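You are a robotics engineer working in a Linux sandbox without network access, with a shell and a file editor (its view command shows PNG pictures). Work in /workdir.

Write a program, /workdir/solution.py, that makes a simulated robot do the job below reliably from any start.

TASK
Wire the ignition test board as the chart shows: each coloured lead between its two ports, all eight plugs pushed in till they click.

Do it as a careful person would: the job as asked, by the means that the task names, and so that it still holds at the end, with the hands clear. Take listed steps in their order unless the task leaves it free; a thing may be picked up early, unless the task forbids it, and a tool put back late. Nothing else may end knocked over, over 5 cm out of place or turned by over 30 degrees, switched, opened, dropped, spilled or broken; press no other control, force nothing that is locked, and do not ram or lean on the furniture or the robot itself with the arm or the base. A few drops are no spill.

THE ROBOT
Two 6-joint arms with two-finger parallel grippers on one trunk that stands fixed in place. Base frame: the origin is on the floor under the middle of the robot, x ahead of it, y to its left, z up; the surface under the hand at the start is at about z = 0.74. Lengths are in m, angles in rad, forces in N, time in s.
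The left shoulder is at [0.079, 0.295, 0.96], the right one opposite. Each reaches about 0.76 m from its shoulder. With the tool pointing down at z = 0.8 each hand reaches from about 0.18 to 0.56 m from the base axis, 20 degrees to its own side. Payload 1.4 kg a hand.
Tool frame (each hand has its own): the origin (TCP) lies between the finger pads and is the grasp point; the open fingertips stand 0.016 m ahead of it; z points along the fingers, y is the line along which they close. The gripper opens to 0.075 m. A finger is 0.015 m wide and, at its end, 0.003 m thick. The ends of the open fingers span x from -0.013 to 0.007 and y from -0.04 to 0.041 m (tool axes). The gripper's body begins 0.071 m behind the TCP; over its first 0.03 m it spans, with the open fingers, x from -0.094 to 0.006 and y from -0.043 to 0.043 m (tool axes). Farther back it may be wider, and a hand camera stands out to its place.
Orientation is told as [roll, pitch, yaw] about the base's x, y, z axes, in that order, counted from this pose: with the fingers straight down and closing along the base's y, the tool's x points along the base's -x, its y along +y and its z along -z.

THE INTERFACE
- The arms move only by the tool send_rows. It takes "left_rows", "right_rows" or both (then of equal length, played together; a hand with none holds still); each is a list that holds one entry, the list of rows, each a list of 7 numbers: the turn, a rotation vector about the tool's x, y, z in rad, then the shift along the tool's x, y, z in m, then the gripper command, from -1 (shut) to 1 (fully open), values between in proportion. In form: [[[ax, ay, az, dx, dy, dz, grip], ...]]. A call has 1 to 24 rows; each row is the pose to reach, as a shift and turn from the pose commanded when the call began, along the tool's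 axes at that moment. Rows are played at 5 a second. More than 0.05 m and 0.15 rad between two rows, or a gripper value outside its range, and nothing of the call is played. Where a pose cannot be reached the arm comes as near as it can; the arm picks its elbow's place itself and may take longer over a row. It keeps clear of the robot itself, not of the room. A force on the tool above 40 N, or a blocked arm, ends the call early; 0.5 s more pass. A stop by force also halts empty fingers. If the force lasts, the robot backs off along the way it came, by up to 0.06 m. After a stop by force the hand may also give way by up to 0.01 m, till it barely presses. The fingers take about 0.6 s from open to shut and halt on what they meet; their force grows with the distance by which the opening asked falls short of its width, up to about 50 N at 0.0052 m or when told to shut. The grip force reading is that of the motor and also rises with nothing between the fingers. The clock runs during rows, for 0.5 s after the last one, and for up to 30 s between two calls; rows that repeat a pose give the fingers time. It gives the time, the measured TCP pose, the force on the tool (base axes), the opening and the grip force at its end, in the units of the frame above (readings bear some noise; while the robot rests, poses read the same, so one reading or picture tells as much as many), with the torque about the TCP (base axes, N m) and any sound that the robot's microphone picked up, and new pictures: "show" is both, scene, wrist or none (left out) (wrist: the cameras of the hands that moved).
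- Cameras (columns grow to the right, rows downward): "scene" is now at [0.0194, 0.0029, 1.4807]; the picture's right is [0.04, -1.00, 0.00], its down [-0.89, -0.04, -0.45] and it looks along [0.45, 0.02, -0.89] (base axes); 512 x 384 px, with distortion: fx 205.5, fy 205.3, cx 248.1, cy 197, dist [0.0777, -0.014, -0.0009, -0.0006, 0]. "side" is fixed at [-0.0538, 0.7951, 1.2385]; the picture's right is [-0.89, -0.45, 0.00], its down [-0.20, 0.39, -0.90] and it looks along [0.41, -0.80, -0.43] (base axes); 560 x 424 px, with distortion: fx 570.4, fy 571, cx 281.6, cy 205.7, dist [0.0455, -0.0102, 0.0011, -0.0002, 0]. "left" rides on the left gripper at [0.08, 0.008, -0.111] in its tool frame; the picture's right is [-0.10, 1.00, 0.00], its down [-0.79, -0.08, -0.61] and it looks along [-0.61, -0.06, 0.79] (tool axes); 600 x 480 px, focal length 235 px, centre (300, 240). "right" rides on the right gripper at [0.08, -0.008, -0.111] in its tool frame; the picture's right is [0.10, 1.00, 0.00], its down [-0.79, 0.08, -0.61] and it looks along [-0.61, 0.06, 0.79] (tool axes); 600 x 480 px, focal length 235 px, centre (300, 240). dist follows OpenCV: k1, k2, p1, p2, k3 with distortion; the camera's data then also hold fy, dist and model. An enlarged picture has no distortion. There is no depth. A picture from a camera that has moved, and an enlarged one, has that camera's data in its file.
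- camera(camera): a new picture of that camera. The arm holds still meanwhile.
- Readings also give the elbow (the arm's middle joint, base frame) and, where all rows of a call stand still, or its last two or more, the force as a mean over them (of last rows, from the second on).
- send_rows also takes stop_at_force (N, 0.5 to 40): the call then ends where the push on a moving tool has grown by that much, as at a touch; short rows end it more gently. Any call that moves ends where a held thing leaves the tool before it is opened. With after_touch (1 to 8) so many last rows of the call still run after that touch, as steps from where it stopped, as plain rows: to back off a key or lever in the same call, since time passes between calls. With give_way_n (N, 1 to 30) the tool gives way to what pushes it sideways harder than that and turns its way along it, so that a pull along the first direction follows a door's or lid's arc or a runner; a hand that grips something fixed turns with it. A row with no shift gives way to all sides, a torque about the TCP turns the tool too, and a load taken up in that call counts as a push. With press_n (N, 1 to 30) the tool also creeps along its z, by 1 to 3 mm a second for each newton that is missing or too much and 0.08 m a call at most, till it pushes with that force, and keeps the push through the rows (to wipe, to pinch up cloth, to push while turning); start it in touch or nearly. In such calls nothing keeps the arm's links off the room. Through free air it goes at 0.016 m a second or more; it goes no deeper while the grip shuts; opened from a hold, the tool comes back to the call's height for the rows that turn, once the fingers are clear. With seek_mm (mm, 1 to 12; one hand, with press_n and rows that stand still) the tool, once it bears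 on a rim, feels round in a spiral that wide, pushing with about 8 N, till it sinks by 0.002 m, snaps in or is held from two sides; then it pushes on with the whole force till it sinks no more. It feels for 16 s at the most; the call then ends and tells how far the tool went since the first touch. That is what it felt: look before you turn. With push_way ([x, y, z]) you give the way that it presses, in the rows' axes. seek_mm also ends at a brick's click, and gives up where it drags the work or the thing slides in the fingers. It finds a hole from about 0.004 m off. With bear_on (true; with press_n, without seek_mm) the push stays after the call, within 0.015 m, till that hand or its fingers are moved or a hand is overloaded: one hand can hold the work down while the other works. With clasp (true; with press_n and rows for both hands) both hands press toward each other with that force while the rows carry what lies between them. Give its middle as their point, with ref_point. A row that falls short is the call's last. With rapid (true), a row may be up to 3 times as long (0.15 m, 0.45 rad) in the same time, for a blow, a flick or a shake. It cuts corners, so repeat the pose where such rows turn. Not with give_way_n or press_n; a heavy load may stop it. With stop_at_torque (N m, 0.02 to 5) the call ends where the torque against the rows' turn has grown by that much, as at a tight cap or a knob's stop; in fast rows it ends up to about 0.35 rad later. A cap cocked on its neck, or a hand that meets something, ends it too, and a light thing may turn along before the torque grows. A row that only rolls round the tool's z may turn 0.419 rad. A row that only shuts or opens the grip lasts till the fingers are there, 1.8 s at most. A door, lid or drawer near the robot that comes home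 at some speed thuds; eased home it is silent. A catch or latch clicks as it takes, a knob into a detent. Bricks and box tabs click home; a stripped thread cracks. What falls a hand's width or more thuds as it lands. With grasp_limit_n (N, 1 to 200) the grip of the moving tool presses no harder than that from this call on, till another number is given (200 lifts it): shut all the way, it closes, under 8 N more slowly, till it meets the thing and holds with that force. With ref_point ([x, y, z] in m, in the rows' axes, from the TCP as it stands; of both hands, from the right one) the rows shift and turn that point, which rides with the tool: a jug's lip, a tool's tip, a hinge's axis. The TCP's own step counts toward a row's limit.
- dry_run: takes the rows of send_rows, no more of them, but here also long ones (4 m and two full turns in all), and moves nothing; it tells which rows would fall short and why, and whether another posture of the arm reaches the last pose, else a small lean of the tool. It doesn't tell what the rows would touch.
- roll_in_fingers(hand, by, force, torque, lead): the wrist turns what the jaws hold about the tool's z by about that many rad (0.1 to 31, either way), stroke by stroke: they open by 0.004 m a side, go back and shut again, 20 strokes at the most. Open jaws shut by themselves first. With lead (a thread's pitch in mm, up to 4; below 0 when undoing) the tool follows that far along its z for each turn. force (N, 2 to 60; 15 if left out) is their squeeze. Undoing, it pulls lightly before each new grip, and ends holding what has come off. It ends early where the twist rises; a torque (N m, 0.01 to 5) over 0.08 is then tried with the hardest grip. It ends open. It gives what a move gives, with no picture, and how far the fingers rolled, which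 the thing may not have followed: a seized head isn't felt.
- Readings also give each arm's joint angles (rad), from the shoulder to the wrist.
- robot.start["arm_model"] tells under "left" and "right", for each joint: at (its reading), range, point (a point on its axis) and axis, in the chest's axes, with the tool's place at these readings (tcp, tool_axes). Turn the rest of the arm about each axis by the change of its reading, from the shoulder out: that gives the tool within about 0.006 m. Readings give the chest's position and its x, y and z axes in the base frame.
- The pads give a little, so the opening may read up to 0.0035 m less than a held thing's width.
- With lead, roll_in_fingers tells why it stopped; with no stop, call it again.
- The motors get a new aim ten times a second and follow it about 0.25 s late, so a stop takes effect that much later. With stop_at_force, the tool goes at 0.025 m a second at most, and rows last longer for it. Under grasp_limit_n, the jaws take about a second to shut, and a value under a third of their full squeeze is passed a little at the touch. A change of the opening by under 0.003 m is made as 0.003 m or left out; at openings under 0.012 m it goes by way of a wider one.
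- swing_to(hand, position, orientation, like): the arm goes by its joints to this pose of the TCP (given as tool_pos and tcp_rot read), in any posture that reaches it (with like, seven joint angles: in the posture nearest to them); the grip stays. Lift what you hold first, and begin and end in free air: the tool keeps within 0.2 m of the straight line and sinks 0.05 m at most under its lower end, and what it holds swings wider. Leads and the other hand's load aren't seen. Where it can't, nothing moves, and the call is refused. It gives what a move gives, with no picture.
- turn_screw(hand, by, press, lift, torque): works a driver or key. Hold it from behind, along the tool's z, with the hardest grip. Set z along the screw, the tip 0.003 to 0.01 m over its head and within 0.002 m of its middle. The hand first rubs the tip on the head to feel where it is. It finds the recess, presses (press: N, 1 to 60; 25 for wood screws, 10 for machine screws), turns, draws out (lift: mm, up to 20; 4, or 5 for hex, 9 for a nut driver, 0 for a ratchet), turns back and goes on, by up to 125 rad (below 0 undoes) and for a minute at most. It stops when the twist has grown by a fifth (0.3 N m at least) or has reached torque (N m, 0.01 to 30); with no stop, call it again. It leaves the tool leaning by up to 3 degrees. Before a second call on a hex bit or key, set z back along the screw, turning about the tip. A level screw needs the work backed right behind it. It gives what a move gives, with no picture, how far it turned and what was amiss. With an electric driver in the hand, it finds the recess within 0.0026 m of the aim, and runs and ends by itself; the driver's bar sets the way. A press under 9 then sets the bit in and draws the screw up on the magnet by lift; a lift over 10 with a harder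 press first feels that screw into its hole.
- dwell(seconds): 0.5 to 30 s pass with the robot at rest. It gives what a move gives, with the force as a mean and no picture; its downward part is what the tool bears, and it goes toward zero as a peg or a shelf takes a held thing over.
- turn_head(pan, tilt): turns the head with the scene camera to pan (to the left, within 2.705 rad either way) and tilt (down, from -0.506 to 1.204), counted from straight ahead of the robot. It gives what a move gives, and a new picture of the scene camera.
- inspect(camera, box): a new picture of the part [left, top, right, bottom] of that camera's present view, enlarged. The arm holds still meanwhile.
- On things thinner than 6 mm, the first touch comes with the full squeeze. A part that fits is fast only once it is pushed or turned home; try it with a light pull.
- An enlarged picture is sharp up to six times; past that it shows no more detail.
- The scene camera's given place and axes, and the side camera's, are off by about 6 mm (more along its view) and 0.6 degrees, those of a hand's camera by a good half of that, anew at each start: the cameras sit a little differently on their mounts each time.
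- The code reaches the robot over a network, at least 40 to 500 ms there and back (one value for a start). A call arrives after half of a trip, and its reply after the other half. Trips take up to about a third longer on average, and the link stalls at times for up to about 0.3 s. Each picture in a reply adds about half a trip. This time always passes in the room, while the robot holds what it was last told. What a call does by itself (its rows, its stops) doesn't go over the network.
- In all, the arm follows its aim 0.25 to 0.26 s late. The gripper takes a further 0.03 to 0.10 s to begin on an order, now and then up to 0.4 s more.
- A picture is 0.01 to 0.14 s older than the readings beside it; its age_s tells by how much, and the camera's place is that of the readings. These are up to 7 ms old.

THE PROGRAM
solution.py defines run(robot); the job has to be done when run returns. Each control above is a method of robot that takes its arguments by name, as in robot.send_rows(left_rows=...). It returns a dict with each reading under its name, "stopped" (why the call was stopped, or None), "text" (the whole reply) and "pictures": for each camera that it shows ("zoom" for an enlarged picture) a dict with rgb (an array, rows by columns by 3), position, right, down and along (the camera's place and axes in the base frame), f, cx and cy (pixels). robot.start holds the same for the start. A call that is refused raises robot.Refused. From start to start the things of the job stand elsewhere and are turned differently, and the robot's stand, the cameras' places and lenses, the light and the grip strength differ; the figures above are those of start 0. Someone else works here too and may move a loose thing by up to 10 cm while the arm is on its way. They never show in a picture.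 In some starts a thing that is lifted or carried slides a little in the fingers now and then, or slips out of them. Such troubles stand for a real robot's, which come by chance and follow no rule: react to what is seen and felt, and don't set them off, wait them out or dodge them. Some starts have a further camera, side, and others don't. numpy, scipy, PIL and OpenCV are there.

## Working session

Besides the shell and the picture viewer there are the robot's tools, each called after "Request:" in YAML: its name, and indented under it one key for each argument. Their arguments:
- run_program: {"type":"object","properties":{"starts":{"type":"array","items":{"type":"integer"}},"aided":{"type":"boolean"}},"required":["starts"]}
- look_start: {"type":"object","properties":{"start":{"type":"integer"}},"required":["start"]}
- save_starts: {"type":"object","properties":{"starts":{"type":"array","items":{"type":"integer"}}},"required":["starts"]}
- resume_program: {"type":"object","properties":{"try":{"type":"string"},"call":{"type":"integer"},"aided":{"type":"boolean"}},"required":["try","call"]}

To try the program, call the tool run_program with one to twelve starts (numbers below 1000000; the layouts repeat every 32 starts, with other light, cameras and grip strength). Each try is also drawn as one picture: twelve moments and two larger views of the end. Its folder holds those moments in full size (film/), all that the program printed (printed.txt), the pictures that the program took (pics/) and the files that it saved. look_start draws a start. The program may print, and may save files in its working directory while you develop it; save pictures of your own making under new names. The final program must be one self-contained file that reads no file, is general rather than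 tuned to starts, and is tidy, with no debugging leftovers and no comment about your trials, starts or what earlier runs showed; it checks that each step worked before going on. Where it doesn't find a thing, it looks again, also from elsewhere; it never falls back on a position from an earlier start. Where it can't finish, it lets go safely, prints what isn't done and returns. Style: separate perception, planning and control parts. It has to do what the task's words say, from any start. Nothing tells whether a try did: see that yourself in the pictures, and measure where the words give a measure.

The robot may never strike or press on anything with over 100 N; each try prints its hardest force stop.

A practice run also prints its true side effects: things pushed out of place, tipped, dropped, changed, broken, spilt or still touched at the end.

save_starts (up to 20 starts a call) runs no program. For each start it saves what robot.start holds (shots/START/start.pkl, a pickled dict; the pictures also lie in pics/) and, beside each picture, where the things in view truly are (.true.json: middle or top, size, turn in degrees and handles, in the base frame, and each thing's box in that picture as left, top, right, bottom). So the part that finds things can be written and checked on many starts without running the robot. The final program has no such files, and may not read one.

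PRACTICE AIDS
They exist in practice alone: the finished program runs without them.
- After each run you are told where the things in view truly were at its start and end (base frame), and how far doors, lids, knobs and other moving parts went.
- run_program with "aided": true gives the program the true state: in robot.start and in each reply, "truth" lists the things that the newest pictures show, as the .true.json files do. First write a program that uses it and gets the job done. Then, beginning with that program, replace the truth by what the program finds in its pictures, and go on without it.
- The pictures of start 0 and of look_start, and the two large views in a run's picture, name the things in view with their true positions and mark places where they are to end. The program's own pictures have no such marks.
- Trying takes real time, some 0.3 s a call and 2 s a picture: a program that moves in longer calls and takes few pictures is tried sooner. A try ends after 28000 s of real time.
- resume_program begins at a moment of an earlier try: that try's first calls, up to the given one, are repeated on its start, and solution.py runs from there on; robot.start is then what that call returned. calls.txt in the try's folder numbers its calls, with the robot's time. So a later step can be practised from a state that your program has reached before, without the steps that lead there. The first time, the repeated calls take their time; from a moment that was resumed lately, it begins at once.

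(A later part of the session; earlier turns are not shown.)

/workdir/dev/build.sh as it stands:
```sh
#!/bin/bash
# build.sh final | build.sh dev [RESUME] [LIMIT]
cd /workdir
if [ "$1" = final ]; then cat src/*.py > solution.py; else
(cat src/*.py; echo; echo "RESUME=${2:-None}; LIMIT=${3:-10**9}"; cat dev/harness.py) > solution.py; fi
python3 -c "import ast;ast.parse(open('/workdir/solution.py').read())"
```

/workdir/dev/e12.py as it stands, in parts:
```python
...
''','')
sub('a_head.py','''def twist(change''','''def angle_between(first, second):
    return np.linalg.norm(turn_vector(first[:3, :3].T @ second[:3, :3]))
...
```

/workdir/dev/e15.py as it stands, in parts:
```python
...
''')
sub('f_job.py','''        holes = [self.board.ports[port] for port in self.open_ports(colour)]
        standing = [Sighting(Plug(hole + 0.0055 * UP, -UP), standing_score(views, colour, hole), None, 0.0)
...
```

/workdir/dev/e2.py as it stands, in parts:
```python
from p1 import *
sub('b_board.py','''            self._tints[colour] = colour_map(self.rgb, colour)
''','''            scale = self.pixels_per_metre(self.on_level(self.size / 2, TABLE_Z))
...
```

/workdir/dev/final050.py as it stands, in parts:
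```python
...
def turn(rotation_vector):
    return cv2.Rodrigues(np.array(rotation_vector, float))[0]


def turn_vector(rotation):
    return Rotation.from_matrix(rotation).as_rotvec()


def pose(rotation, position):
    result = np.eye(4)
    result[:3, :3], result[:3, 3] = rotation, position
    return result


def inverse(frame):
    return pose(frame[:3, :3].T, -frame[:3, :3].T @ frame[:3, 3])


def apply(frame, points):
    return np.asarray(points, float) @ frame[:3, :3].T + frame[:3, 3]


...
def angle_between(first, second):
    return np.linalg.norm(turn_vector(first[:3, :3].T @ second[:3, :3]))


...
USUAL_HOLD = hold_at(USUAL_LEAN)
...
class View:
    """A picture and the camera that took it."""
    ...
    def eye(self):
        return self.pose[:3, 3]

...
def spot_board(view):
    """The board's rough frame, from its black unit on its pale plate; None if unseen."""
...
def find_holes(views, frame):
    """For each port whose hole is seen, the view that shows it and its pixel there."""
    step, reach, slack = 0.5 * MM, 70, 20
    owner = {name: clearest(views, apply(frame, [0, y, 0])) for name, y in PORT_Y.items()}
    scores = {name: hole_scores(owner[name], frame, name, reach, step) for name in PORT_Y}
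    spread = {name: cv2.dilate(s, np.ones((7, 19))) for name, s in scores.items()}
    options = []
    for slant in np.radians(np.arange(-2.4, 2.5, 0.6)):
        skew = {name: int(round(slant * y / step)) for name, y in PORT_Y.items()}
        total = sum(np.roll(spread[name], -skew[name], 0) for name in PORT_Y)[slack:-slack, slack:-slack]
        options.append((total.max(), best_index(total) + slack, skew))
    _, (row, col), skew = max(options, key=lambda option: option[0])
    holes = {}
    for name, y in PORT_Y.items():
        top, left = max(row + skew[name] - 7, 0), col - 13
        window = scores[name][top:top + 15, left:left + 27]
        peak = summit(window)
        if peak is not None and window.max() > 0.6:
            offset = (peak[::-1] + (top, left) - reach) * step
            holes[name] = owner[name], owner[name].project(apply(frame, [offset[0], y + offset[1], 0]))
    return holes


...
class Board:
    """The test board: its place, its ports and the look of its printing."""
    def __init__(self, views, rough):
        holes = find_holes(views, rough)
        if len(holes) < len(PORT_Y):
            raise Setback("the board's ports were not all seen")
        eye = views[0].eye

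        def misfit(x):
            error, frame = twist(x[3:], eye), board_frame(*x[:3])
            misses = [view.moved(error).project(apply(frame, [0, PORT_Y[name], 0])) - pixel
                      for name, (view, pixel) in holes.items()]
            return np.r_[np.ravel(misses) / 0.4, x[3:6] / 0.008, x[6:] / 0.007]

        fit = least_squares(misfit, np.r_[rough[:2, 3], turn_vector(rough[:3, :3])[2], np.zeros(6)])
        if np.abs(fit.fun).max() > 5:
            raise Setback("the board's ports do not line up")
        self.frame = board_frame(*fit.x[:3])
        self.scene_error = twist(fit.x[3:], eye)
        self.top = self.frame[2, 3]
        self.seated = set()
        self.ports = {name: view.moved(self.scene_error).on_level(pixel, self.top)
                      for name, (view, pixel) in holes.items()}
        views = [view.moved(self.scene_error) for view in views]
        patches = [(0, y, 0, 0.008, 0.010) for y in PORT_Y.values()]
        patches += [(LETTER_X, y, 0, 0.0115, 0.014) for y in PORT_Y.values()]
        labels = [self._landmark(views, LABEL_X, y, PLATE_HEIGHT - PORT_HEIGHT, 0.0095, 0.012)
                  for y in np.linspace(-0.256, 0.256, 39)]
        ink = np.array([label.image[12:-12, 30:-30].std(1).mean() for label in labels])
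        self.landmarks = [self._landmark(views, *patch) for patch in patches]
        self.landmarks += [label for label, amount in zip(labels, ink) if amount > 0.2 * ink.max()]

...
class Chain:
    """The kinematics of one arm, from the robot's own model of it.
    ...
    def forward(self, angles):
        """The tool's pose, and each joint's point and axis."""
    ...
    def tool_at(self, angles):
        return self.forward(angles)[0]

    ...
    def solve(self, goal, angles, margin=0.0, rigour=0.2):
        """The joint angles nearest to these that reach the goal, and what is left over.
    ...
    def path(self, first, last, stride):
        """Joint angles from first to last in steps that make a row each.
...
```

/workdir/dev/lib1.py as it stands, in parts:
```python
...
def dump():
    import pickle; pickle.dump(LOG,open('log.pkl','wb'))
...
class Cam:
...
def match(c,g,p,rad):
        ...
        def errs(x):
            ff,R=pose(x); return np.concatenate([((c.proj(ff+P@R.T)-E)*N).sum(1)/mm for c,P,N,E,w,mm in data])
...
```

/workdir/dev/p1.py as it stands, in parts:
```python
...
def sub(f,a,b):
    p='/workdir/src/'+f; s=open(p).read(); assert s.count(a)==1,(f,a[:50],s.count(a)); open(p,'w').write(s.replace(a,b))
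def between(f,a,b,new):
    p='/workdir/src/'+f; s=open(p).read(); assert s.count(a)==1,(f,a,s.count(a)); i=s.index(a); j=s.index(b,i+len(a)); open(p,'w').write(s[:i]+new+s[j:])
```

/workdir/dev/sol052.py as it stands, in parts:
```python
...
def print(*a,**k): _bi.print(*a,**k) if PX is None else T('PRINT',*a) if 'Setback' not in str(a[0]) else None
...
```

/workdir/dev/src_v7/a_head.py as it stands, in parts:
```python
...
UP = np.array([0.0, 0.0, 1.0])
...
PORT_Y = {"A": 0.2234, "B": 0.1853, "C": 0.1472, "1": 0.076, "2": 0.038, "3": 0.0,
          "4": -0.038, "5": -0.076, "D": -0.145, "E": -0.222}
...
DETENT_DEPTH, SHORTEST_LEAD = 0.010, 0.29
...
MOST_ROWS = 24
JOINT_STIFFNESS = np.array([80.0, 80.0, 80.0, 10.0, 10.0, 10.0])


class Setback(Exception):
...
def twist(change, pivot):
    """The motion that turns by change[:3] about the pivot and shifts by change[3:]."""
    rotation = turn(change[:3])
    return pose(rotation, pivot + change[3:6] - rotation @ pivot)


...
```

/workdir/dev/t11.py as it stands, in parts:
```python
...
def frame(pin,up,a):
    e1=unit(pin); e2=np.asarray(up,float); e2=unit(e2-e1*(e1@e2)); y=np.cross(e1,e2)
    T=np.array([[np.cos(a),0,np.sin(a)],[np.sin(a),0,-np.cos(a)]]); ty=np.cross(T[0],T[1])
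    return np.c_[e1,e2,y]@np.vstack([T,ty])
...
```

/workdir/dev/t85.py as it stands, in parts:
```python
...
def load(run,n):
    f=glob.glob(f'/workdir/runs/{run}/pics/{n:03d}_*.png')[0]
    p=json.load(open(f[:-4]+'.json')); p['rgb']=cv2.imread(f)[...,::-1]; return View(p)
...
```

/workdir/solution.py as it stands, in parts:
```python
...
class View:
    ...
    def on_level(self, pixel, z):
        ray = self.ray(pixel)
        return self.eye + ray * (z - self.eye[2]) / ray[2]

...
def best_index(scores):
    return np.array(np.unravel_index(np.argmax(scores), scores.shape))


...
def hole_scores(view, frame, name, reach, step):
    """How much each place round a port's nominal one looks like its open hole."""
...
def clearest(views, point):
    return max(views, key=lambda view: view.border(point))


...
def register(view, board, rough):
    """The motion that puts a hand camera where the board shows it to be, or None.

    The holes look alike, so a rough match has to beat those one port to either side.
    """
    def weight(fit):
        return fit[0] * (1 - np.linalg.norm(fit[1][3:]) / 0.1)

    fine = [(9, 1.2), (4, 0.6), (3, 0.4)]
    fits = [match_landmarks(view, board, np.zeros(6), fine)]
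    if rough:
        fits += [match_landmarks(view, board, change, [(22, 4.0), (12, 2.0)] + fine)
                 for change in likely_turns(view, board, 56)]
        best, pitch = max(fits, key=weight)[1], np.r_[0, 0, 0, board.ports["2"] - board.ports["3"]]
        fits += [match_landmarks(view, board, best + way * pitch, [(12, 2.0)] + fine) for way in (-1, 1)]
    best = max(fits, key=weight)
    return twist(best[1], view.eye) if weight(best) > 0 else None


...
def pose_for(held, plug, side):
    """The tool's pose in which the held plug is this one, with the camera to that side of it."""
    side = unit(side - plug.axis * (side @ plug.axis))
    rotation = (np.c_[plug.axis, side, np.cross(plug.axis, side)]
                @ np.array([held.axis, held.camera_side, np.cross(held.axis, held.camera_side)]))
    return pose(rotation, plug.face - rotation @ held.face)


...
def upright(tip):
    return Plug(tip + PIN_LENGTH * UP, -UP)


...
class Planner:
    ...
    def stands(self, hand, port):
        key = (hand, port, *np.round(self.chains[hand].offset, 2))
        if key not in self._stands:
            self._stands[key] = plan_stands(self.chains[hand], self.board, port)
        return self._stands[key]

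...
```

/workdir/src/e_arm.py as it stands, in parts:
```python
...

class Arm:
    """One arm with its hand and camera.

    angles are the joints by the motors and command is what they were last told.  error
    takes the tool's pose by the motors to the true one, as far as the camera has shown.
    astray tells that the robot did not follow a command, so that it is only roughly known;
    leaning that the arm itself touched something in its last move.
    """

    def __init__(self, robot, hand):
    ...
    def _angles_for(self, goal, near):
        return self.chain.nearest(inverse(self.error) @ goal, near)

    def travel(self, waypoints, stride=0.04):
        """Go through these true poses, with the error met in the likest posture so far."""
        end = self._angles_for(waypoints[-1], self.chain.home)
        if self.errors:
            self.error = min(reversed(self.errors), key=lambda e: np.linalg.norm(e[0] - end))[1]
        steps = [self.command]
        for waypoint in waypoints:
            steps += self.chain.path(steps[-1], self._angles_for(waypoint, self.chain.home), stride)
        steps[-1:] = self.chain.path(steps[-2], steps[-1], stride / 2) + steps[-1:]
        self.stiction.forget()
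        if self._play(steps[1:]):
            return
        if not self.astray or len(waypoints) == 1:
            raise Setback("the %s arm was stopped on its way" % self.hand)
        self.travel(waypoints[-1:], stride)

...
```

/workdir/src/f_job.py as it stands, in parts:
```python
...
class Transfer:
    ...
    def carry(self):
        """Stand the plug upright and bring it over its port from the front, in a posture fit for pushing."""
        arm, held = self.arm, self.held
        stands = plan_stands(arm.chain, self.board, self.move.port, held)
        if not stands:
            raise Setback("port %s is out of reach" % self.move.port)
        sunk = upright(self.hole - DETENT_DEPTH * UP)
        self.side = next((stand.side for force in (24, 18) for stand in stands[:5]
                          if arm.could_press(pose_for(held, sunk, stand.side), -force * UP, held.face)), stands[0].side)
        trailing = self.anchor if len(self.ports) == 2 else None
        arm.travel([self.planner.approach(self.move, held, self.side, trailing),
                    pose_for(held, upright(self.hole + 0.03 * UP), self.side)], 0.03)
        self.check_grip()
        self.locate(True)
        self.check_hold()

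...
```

View /workdir/dev/out.png

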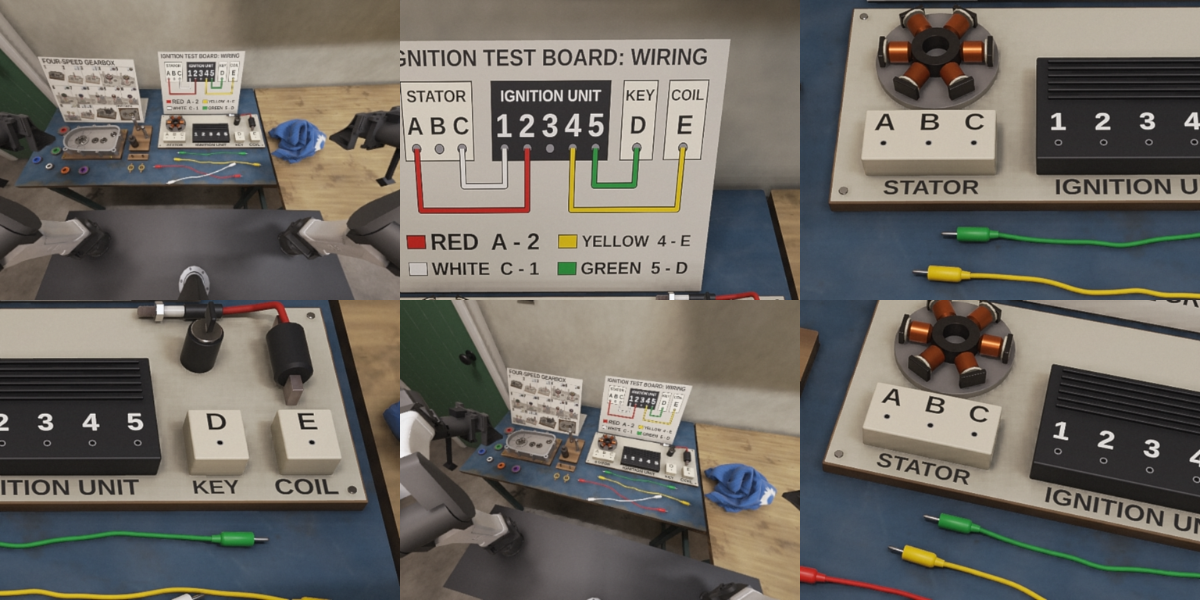

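```bash
cd /workdir; python3 - <<'EOF'
import sys,pickle,glob; sys.path.insert(0,'/workdir/dev')
import final050 as S, numpy as np, cv2
def V(r): p=list(r['pictures'].values())[0]; return S.View(dict(p,rgb=cv2.imdecode(p['rgb'],1)))
for f in sorted(glob.glob('/workdir/runs/052_*/log2.pkl')):
    L=pickle.load(open(f,'rb')); k=[i for i,e in enumerate(L) if e[0]=='turn_head'][0]
    fr=S.spot_board(V(L[k][2])); h=S.find_holes([V(L[k+2][2]),V(L[k+3][2])],fr)
    print(f[14:26],fr[:2,3].round(3),np.degrees(S.turn_vector(fr[:3,:3])[2]).round(1),len(h), [n for n in S.PORT_Y if n not in h])
EOF
awk '$1>=338 && $1<=356' runs/052_start338/trace.txt | cut -c1-190;  awk '$1>=24 && $1<=38' runs/052_start127/trace.txt | cut -c1-150
```

```text
052_start118 [0.475 0.008] 0.0 10 []
052_start119 [0.531 0.128] 0.0 10 []
052_start120 [0.519 0.024] 0.0 10 []
052_start121 [ 0.515 -0.084] 0.0 9 ['E']
052_start122 [0.523 0.056] 0.0 10 []
052_start123 [0.519 0.016] 0.0 10 []
052_start124 [0.463 0.06 ] 0.0 10 []
052_start125 [0.527 0.068] 0.0 10 []
052_start126 [0.531 0.072] 0.0 10 []
052_start127 [0.487 0.068] 0.0 10 []
052_start336 [0.483 0.06 ] 0.0 10 []
052_start338 [0.491 0.012] 0.0 10 []
338  loc  err[1.0 -8.6 -0.4][-0.6 2.5 1.1]
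339  plug [-93.9 9.6 -31.6] hd160 dip12 sh0.77 truth-err[1.2 -0.4 0.2] dip17 miss [4.9 -1.3 -58.0]
339  replan lean5 roll-12 c8.3
341  plug [-95.0 10.3 -29.5] hd159 dip17 sh0.86 truth-err[0.3 0.3 1.8] dip17 miss [-0.4 0.5 -20.2]
343  plug [-95.0 9.1 -30.2] hd159 dip18 sh0.81 truth-err[0.3 -0.9 1.0] dip17 miss [-0.2 -0.5 -8.7]
345  plug [-94.8 8.6 -30.5] hd159 dip18 sh0.80 truth-err[0.5 -1.3 0.7] dip17 miss [-0.2 -0.2 1.4]
345  closein True open21 [-0.2 -0.2 -1.4] lean11 given3
346  grip 0.0 0.0105
348  held out10.9 deep7.2 y0.1 lean9.7 yaw0.1 sh0.82 w10.5 truth-err[2.2 -0.3 1.2] dip17
348 REST [-157.5 31.3 -9.6] [-0.65 0.73 -0.21]
349 TXT ['stopped in row 9 (right hand): the held thing left the tool; the commanded pose is now the measured one']
349 SETBACK the right arm was stopped on its way
349 PRINT While clearing off: the right arm was stopped on its way
350  grip 0.026 0.0258
354 CHOOSE t=501 right green 5 -21.25 [-64.7 66.2 -32.4] hd122 dip17 truth-err[0.9 -0.0 -1.1] dip17 lean15 roll-45 c8.5 crowd [0.0] weak []
356  loc  err[0.8 -7.1 -10.1][-2.0 2.0 1.8]
 25  plug [-164.8 89.7 -34.0] hd91 dip-1 sh0.88 truth-err[-1.3 7.6 0.2] dip0 miss [0.5 0.5 -1.2]
 25  closein True open26 [0.5 0.5 1.2] lean32 given10
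 26  grip 0.0 0.0106
 28  held out12.1 deep5.2 y0.2 lean34.0 yaw-0.2 sh0.79 w10.6 truth-err[-0.3 2.8 0.8] dip0
 32  NOLOC tip[0.5 -0.4 30.4] tilt[-0.0 0.1] err[27.8 -0.5 21.9][6.1 0.9 -4.5]
 34  NOLOC tip[24.0 -1.2 41.4] tilt[-0.3 0.2] err[28.0 0.3 22.3][6.1 0.9 -4.5]
 36  loc tip[74.2 -12.9 12.9] tilt[-3.6 -0.3] err[4.5 11.2 -15.7][5.5 4.4 1.0]
 37  held out12.2 deep4.4 y-0.0 lean35.2 yaw0.2 sh0.75 w10.6 truth-err[0.7 0.1 -0.3] dip87
```

```bash
cd /workdir; cat > dev/mkerr.py <<'EOF'
import sys,pickle,glob,re; sys.path.insert(0,'/workdir/dev')
import final050 as S, numpy as np, cv2
D=[]
for d in sorted(glob.glob('/workdir/runs/04[567]_*')+glob.glob('/workdir/runs/052_*')):
    L=pickle.load(open(d+'/log2.pkl','rb')); st=L[0][2]
    ch={h:S.Chain(st['arm_model'][h],S.pose(np.transpose(st['chest axes']),st['chest position'])) for h in ('left','right')}
    seq={'left':[],'right':[]}
    for l in open(d+'/trace.txt'):
        m=re.match(r'\s*(\d+)\s+(loc|NOLOC)(.*)err\[(.*?)\]\[(.*?)\]',l)
        if not m or m[2]=='NOLOC': continue
        n=int(m[1]); h=L[n][1]['camera']; r=next(e[2] for e in L[n::-1] if h+'_joint angles' in e[2])
        q=np.array(r[h+'_joint angles'])[ch[h].joints]
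        seq[h].append(dict(n=n,q=q,dp=np.array(m[4].split(),float)/1e3,rv=np.radians(np.array(m[5].split(),float)),stand='tip' in m[3]))
    for h in seq: D.append((d[14:],h,ch[h],seq[h]))
pickle.dump(D,open('/workdir/dev/sets/errs.pk','wb')); print(len(D),sum(len(d[3]) for d in D))
EOF
python3 dev/mkerr.py; cat > dev/t90.py <<'EOF'
import sys,pickle; sys.path.insert(0,'/workdir/dev')
from final050 import *
D=pickle.load(open('/workdir/dev/sets/errs.pk','rb'))
TIP=USUAL_HOLD.tip
def true(ch,e):
    T=ch.tool_at(e['q']); return pose(turn(e['rv'])@T[:3,:3],T[:3,3]+e['dp'])
def rigid(ch,past,q):
    if not past: return ch.tool_at(q)
    e=min(reversed(past),key=lambda e:np.linalg.norm(e['q']-q)); return true(ch,e)@inverse(ch.tool_at(e['q']))@ch.tool_at(q)
def pivot(ch,past,q):
    if not past: return ch.tool_at(q)
    e=min(reversed(past),key=lambda e:np.linalg.norm(e['q']-q)); return true(ch,dict(e,q=q))
def none(ch,past,q): return ch.tool_at(q)
def J(ch,q):
    T,p,a=ch.forward(q); g=T[:3,3]; R=T[:3,:3]
    j=np.r_[np.cross(a,g-p).T,a.T]
    cam=apply(T,[.08,0,-.11])
    tool=np.r_[np.cross(R.T,g-cam).T,R]
    return np.c_[j,tool,np.r_[R,0*R],np.r_[np.eye(3),0*R]]
def gp(sj=(.01,.01,.01,.04,.04,.04),st=.008,sp=.002,sb=.004,local=.5,ell=1.,noise=.15):
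    P=np.r_[sj,[st]*3,[sp]*3,[sb]*3]**2
    def f(ch,past,q):
        if not past: return ch.tool_at(q)
        Q=np.array([e['q'] for e in past]+[q]); Js=np.concatenate([J(ch,x) for x in Q])
        d=np.linalg.norm(Q[:,None]-Q,axis=-1)
        K=(Js*P)@Js.T*np.kron(1+local**2*np.exp(-d/ell)+noise**2*np.eye(len(Q)),np.ones((6,6)))
        y=np.concatenate([np.r_[e['dp'],e['rv']] for e in past])
        x=K[-6:,:-6]@np.linalg.solve(K[:-6,:-6],y)
        return true(ch,dict(q=q,dp=x[:3],rv=x[3:]))
    return f
def ev(name,f):
    R=[]
    for tag,h,ch,seq in D:
        for k,e in enumerate(seq):
            if k==0 or (k and np.linalg.norm(seq[k-1]['q']-e['q'])<.25): continue
            a,b=f(ch,seq[:k],e['q']),true(ch,e); m=apply(a,TIP)-apply(b,TIP)
            R.append((e['stand'],np.linalg.norm(m)*1e3,m[2]*1e3,np.degrees(angle_between(a,b))))
    R=np.array(R)
    print(name.ljust(22),*['%s n%d pos %s z %s ang %s |'%('stand' if s else 'pick',(R[:,0]==s).sum(),np.percentile(R[R[:,0]==s,1],[50,90,99,100]).round(),np.percentile(R[R[:,0]==s,2],[0,100]).round(),np.percentile(R[R[:,0]==s,3],[50,99]).round(1)) for s in (1,0)])
if __name__=='__main__':
    ev('none',none); ev('rigid',rigid); ev('pivot',pivot); ev('gp',gp())
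    F=np.array([np.r_[s[0]['dp']*1e3,np.degrees(s[0]['rv'])] for *_,s in D if s]); print('first',F.mean(0).round(1),F.std(0).round(1),np.abs(F).max(0))
EOF
python3 dev/t90.py
```

```text
92 1065
none                   stand n376 pos [13. 23. 33. 36.] z [-25.  26.] ang [3.1 7.3] | pick n586 pos [10. 21. 32. 38.] z [-23.  25.] ang [3.  7.5] |
rigid                  stand n376 pos [ 4. 14. 26. 48.] z [-15.  39.] ang [0.7 5.5] | pick n586 pos [ 3.  9. 19. 25.] z [-22.  11.] ang [0.6 3.1] |
pivot                  stand n376 pos [ 3. 13. 30. 38.] z [-27.  32.] ang [0.7 5.5] | pick n586 pos [ 3.  7. 15. 26.] z [-13.  21.] ang [0.6 3.1] |
gp                     stand n376 pos [ 2.  9. 12. 16.] z [-7. 11.] ang [0.4 2.4] | pick n586 pos [ 2.  4.  8. 11.] z [-6.  5.] ang [0.4 1.5] |
first [ 1.6  1.3  2.3  0.1 -0.1  0.1] [8.1 6.9 4.  2.  2.2 2. ] [24.7 15.  16.1  6.1  7.2  4.8]
```

```bash
cd /workdir; cat > dev/t91.py <<'EOF'
from t90 import *
import t90
def feats(ch,q,kind):
    T,p,a=ch.forward(q); g=T[:3,3]; R=T[:3,:3]
    j=np.r_[np.cross(a,g-p).T,a.T]
    F=[j]
    if 't' in kind: F.append(np.r_[np.cross(R.T,g-apply(T,[.08,0,-.11])).T,R])
    if 'b' in kind: F.append(np.r_[np.eye(3),0*R])
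    if 'g' in kind: F.append(j*(np.cross(a,apply(T,[0,0,-.1])-p)[:,2]/np.array([.3,.3,.3,.1,.1,.1])))
    if 'q' in kind: F.append(j*(q-ch.home))
    return np.concatenate(F,1)
def kal(kind,sj=(.015,.015,.015,.035,.035,.035),st=.006,sb=.003,sg=.4,sq=.3,drift=.05,rp=.002,rr=.004):
    s=[sj]+[[st]*3]*('t' in kind)+[[sb]*3]*('b' in kind)+[np.array(sj)*sg]*('g' in kind)+[np.array(sj)*sq]*('q' in kind)
    P0=np.diag(np.concatenate(s)**2); N=np.diag([rp]*3+[rr]*3)**2; cache={}
    def f(ch,past,q):
        x,P=np.zeros(len(P0)),P0.copy()
        for e in past:
            if id(e) not in cache: cache[id(e)]=feats(ch,e['q'],kind)
            H=cache[id(e)]; P=P+drift**2*P0
            K=P@H.T@np.linalg.inv(H@P@H.T+N); x=x+K@(np.r_[e['dp'],e['rv']]-H@x); P=P-K@H@P
        d=feats(ch,q,kind)@x; return true(ch,dict(q=q,dp=d[:3],rv=d[3:]))
    return f
for kind in ('','t','b','tb','g','q','tbg','tbq','gq'): ev('kal '+kind,kal(kind))
for kw in (dict(drift=0),dict(drift=.15),dict(rp=.004,rr=.008),dict(sj=[.025]*6),dict(sj=(.02,.02,.02,.03,.03,.03))): ev(str(kw)[:22],kal('tb',**kw))
EOF
cd dev; python3 t91.py
```

```text
kal                    stand n376 pos [ 5. 11. 18. 26.] z [-6. 12.] ang [0.9 3.3] | pick n586 pos [ 5.  9. 15. 18.] z [-7.  6.] ang [0.6 1.6] |
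kal t                  stand n376 pos [ 5. 11. 17. 25.] z [-8. 14.] ang [0.9 3.4] | pick n586 pos [ 5.  9. 15. 17.] z [-7.  8.] ang [0.6 2.3] |
kal b                  stand n376 pos [ 5.  9. 13. 19.] z [-4. 10.] ang [0.8 2.7] | pick n586 pos [ 3.  5.  8. 10.] z [-5.  6.] ang [0.5 1.3] |
kal tb                 stand n376 pos [ 4.  9. 13. 18.] z [-4. 11.] ang [0.7 2.6] | pick n586 pos [ 3.  5.  8. 11.] z [-6.  5.] ang [0.5 1.5] |
kal g                  stand n376 pos [ 4. 11. 19. 22.] z [-11.  15.] ang [0.8 3.6] | pick n586 pos [ 5. 10. 15. 19.] z [-10.   9.] ang [0.6 2.9] |
kal q                  stand n376 pos [ 4. 10. 18. 26.] z [-7. 12.] ang [0.8 3.2] | pick n586 pos [ 4.  9. 14. 18.] z [-7.  6.] ang [0.6 2. ] |
kal tbg                stand n376 pos [ 3.  9. 14. 16.] z [-7. 13.] ang [0.5 2.8] | pick n586 pos [ 3.  5.  8. 12.] z [-7.  6.] ang [0.4 1.9] |
kal tbq                stand n376 pos [ 3.  9. 13. 18.] z [-5. 11.] ang [0.6 2.6] | pick n586 pos [3. 5. 8. 9.] z [-5.  5.] ang [0.5 1.8] |
kal gq                 stand n376 pos [ 4. 11. 19. 22.] z [-11.  15.] ang [0.8 3.6] | pick n586 pos [ 4.  9. 15. 19.] z [-9. 10.] ang [0.5 2.9] |
{'drift': 0}           stand n376 pos [ 4.  9. 13. 18.] z [-4. 11.] ang [0.7 2.6] | pick n586 pos [ 3.  5.  8. 11.] z [-6.  5.] ang [0.5 1.5] |
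{'drift': 0.15}        stand n376 pos [ 5.  9. 13. 18.] z [-4. 11.] ang [0.9 2.6] | pick n586 pos [ 3.  6.  9. 10.] z [-5.  6.] ang [0.5 1.5] |
{'rp': 0.004, 'rr': 0. stand n376 pos [ 5.  9. 15. 25.] z [-4. 10.] ang [0.7 2.6] | pick n586 pos [ 3.  7. 11. 13.] z [-7.  5.] ang [0.5 1.4] |
{'sj': [0.025, 0.025,  stand n376 pos [ 5. 10. 15. 18.] z [-5. 11.] ang [0.7 2.8] | pick n586 pos [ 3.  5.  9. 11.] z [-6.  6.] ang [0.5 1.5] |
{'sj': (0.02, 0.02, 0. stand n376 pos [ 4.  9. 14. 18.] z [-4. 11.] ang [0.7 2.8] | pick n586 pos [ 3.  5.  9. 11.] z [-6.  5.] ang [0.5 1.5] |
```

```bash
cd /workdir/dev; cat > t92.py <<'EOF'
from t90 import *
def lw(a=.3,p=1,sb=.004,sj=(.015,.015,.015,.035,.035,.035),rp=.002,rr=.004):
    def sl(ch,q):
        T,pt,ax=ch.forward(q); return np.c_[np.r_[np.cross(ax,T[:3,3]-pt).T,ax.T]*sj,sb*np.eye(6,3)]
    def f(ch,past,q):
        A,b=[np.eye(9)],[np.zeros(9)]
        for e in past:
            w=1/np.repeat([rp,rr],3)/(a+np.linalg.norm(e['q']-q))**p
            if 'H' not in e or e['k'] is not sl: e['H'],e['k']=sl(ch,e['q']),sl
            A.append(e['H']*w[:,None]); b.append(np.r_[e['dp'],e['rv']]*w)
        d=sl(ch,q)@np.linalg.lstsq(np.concatenate(A),np.concatenate(b),rcond=None)[0]
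        return true(ch,dict(q=q,dp=d[:3],rv=d[3:]))
    return f
for kw in (dict(),dict(a=.1),dict(a=.1,rp=.001,rr=.003),dict(a=.2,rp=.001,rr=.005),dict(a=.1,rp=.0015,rr=.005,sb=.006)): ev(str(list(kw.values())),lw(**kw))
for name,f in (('rigid',rigid),('lw',lw(a=.1,rp=.0015,rr=.005))):
    R=[np.linalg.norm(apply(f(ch,s[:k],e['q']),TIP)-apply(true(ch,e),TIP))*1e3 for _,_,ch,s in D for k,e in enumerate(s) if k and np.linalg.norm(s[k-1]['q']-e['q'])<.25]
    print(name,len(R),np.percentile(R,[50,90,100]).round(1))
EOF
python3 t92.py; grep -n "errors\|\.error\b" ../src/*.py
```

```text
[]                     stand n376 pos [ 2.  8. 15. 25.] z [-3.  9.] ang [0.4 2.5] | pick n586 pos [ 2.  4.  8. 14.] z [-5.  6.] ang [0.4 1.3] |
[0.1]                  stand n376 pos [ 2.  8. 15. 24.] z [-4.  9.] ang [0.3 2.5] | pick n586 pos [ 2.  4.  8. 14.] z [-5.  6.] ang [0.4 1.4] |
[0.1, 0.001, 0.003]    stand n376 pos [ 2.  9. 12. 17.] z [-4. 10.] ang [0.3 2.7] | pick n586 pos [2. 4. 6. 8.] z [-5.  6.] ang [0.4 1.3] |
[0.2, 0.001, 0.005]    stand n376 pos [ 2.  9. 14. 18.] z [-7. 13.] ang [0.4 2.9] | pick n586 pos [2. 4. 7. 9.] z [-5.  6.] ang [0.4 1.2] |
[0.1, 0.0015, 0.005, 0.006] stand n376 pos [ 2.  8. 12. 16.] z [-4. 11.] ang [0.3 2.4] | pick n586 pos [2. 4. 6. 9.] z [-5.  6.] ang [0.4 1.3] |
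rigid 11 [1.1 2.2 2.4]
lw 11 [0.8 2.1 2.4]
../src/e_arm.py:56:        self.error, self.errors = np.eye(4), []
../src/e_arm.py:62:        return self.error @ self.chain.tool_at(self.angles)
../src/e_arm.py:115:            self.error = correction @ self.error
../src/e_arm.py:116:            self.errors.append((self.angles, self.error))
../src/e_arm.py:118:            self.chain.offset = apply(self.error, wrist) - wrist
../src/e_arm.py:147:        return self.chain.nearest(inverse(self.error) @ goal, near)
../src/e_arm.py:152:        if self.errors:
../src/e_arm.py:153:            self.error = min(reversed(self.errors), key=lambda e: np.linalg.norm(e[0] - end))[1]
../src/e_arm.py:184:        slopes = self.error[:3, :3] @ self.chain.jacobian(self.angles, tool_point)[:, :3]
../src/e_arm.py:217:        torques = force @ self.error[:3, :3] @ self.chain.jacobian(angles, tool_point)
```

```bash
cd /workdir/dev; cat > e16.py <<'EOF'
from p1 import *
sub('e_arm.py','''class Arm:
''','''class Warp:
    """Learns how far the tool truly stands from where the motors put it, mostly since the joints' zeros are off."""

    def __init__(self, chain):
        self.chain, self.seen = chain, []

    def _slopes(self, angles):
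        """How the tool turns and shifts with each unknown, by one standard deviation of that."""
        tool, points, axes = self.chain.forward(angles)
        joints = np.r_[axes.T, np.cross(axes, tool[:3, 3] - points).T] * JOINT_ZERO_DOUBT
        return np.c_[joints, 0.006 * np.eye(6)[:, 3:]]

    def learn(self, angles, error):
        place = self.chain.tool_at(angles)[:3, 3]
        self.seen.append((angles, self._slopes(angles), np.r_[turn_vector(error[:3, :3]), apply(error, place) - place]))

    def error_at(self, angles):
        """The error to expect in this posture; what was seen in like postures counts most."""
        slopes_here = self._slopes(angles)
        normal, total = np.eye(slopes_here.shape[1]), np.zeros(slopes_here.shape[1])
        for posture, slopes, change in self.seen:
            weighted = slopes.T / (np.repeat([0.005, 0.0015], 3) * (0.1 + np.linalg.norm(posture - angles))) ** 2
            normal, total = normal + weighted @ slopes, total + weighted @ change
        return twist(slopes_here @ np.linalg.solve(normal, total), self.chain.tool_at(angles)[:3, 3])


class Arm:
''')
sub('a_head.py','''JOINT_STIFFNESS = np.array([80.0, 80.0, 80.0, 10.0, 10.0, 10.0])
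''','''JOINT_STIFFNESS = np.array([80.0, 80.0, 80.0, 10.0, 10.0, 10.0])
JOINT_ZERO_DOUBT = np.array([0.015, 0.015, 0.015, 0.035, 0.035, 0.035])
''')
sub('e_arm.py','self.error, self.errors = np.eye(4), []','self.error, self.warp = np.eye(4), Warp(self.chain)')
sub('e_arm.py','''            self.errors.append((self.angles, self.error))
''','''            if rough:
                self.warp.learn(self.angles, self.error)
''')
between('e_arm.py','    def travel(self, waypoints, stride=0.04):','        steps[-1:] = self.chain.path(steps[-2]','''    def prepare_for(self, goal):
        """Reckon from now on with the error that is to be expected in this true pose."""
        self.error = self.warp.error_at(self._angles_for(goal, self.chain.home))

    def travel(self, waypoints, stride=0.04):
        """Go through these true poses."""
        steps = [self.command]
        for waypoint in waypoints:
            self.prepare_for(waypoint)
            steps += self.chain.path(steps[-1], self._angles_for(waypoint, self.chain.home), stride)
''')
sub('f_job.py','''        sunk = upright(self.hole - DETENT_DEPTH * UP)
''','''        sunk = upright(self.hole - DETENT_DEPTH * UP)
        arm.prepare_for(pose_for(held, sunk, stands[0].side))
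''')
EOF
python3 e16.py; cd ..; dev/build.sh final; python3 dev/lint.py; cp solution.py dev/final053.py; cd dev; cat > t93.py <<'EOF'
from t90 import *
import final053 as N
def f(ch,past,q):
    w=N.Warp(ch)
    for e in past: w.learn(e['q'],true(ch,e)@inverse(ch.tool_at(e['q'])))
    return w.error_at(q)@ch.tool_at(q)
ev('impl',f)
import glob,cv2
def V(r): p=list(r['pictures'].values())[0]; return N.View(dict(p,rgb=cv2.imdecode(p['rgb'],1)))
L=pickle.load(open('/workdir/runs/052_start121/log2.pkl','rb'))
for k,a,b in ((9,11,12),(13,14,15)):
    fr=N.spot_board(V(L[k][2])); vs=[V(L[a][2]),V(L[b][2])]; h=N.find_holes(vs,fr)
    for n,y in N.PORT_Y.items():
        s=N.hole_scores(N.clearest(vs,apply(fr,[0,y,0])),fr,n,70,.0005)
        o=(apply(inverse(fr),h[n][0].on_level(h[n][1],fr[2,3]))-[0,y,0])[:2]*1e3 if n in h else (N.best_index(s)-70)*.5
        print(n,n in h,o.round(1),end='; ')
    print()
EOF
python3 t93.py
```

```text
undefined set()
unused set()
long [] 2018
impl                   stand n376 pos [ 2.  8. 12. 16.] z [-4. 11.] ang [0.3 2.4] | pick n586 pos [2. 4. 6. 9.] z [-5.  6.] ang [0.4 1.3] |
A True [ 5.2 -7.4]; B True [ 5.3 -6.1]; C True [ 5.5 -4.9]; 1 True [ 5.7 -2.6]; 2 True [ 5.8 -1.6]; 3 True [ 6.  -0.5]; 4 True [6.  0.6]; 5 True [6.2 1.6]; D True [6.3 3.4]; E False [6.5 5.5]; 
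A True [ 4.1 -6. ]; B True [ 4.2 -4.8]; C True [ 4.4 -3.7]; 1 True [ 4.8 -1.7]; 2 True [ 4.9 -0.7]; 3 True [5.1 0.2]; 4 True [5.2 1. ]; 5 True [5.4 1.8]; D True [5.6 3.4]; E True [6.  4.8]; 
```

```bash
cd /workdir/dev; cat > e17.py <<'EOF'
from p1 import *
sub('b_board.py','''        skew = {name: int(round(slant * y / step)) for name, y in PORT_Y.items()}
        total = sum(np.roll(spread[name], -skew[name], 0) for name in PORT_Y)[slack:-slack, slack:-slack]
        options.append((total.max(), best_index(total) + slack, skew))
    _, (row, col), skew = max(options, key=lambda option: option[0])
''','''        for stretch in (0, -0.02, 0.02, -0.04, 0.04):
            skew = {name: np.round([slant * y / step, stretch * y / step]).astype(int) for name, y in PORT_Y.items()}
            total = sum(np.roll(spread[name], -skew[name], (0, 1)) for name in PORT_Y)[slack:-slack, slack:-slack]
            options.append((total.max(), best_index(total) + slack, skew))
    _, middle, skew = max(options, key=lambda option: option[0])
''')
sub('b_board.py','''        top, left = max(row + skew[name] - 7, 0), col - 13
''','''        top, left = np.maximum(middle + skew[name] - (7, 13), 0)
''')
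sub('b_board.py','''        if np.abs(fit.fun).max() > 5:
''','''        if np.abs(fit.fun[:2 * len(holes)]).max() > 5:
''')
EOF
python3 e17.py; cd ..; dev/build.sh final; python3 dev/lint.py; cp solution.py dev/final053.py; cat > dev/t94.py <<'EOF'
import sys,pickle,glob,json; sys.path.insert(0,'/workdir/dev')
import final050 as A, final053 as N, numpy as np, cv2
def load(S,f):
    p=json.load(open(f[:-4]+'.json')); p['rgb']=cv2.imread(f)[...,::-1]; return S.View(p)
worst=0; E=[]
for d in sorted(glob.glob('/workdir/runs/04[5-9]_*')+glob.glob('/workdir/runs/052_*')):
    fs=sorted(glob.glob(d+'/pics/*.png')); k=[i for i,f in enumerate(fs) if f.endswith('scene.png') and '/000_' not in f][0]
    R=[]
    for S in (A,N):
        fr=S.spot_board(load(S,fs[k])) if S is A else fr
        try: R.append(S.Board([load(S,fs[k+2]),load(S,fs[k+3])],fr))
        except S.Setback as e: R.append(None)
    if None in R: print(d,[r is not None for r in R], R[1] and (R[1].frame[:3,3].round(4), (apply:=N.apply)(R[1].scene_error,load(N,fs[k]).eye)-load(N,fs[k]).eye))
    else: worst=max(worst,np.abs(R[0].frame-R[1].frame).max())
    if R[1]: E.append(R[1].frame[:2,3]-np.round((R[1].frame[:2,3]-[.4335,.065])/.05)*.05-[.4335,.065])
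print(worst,len(E),np.std(E,0),np.abs(E).max(0))
EOF
python3 dev/t94.py
```

```text
undefined set()
unused set()
long [] 2019
/workdir/runs/052_start121 [False, True] (array([ 0.5436, -0.0822,  0.78  ]), array([ 3.81639165e-17, -2.53189868e-10,  1.60515292e-02]))
0 68 [0.00661781 0.00458024] [0.01724921 0.01038569]
```

```bash
cd /workdir; cp -r src dev/src_v8; dev/build.sh dev None 1200; cp solution.py dev/sol053.py
```

```text
(no output)
```

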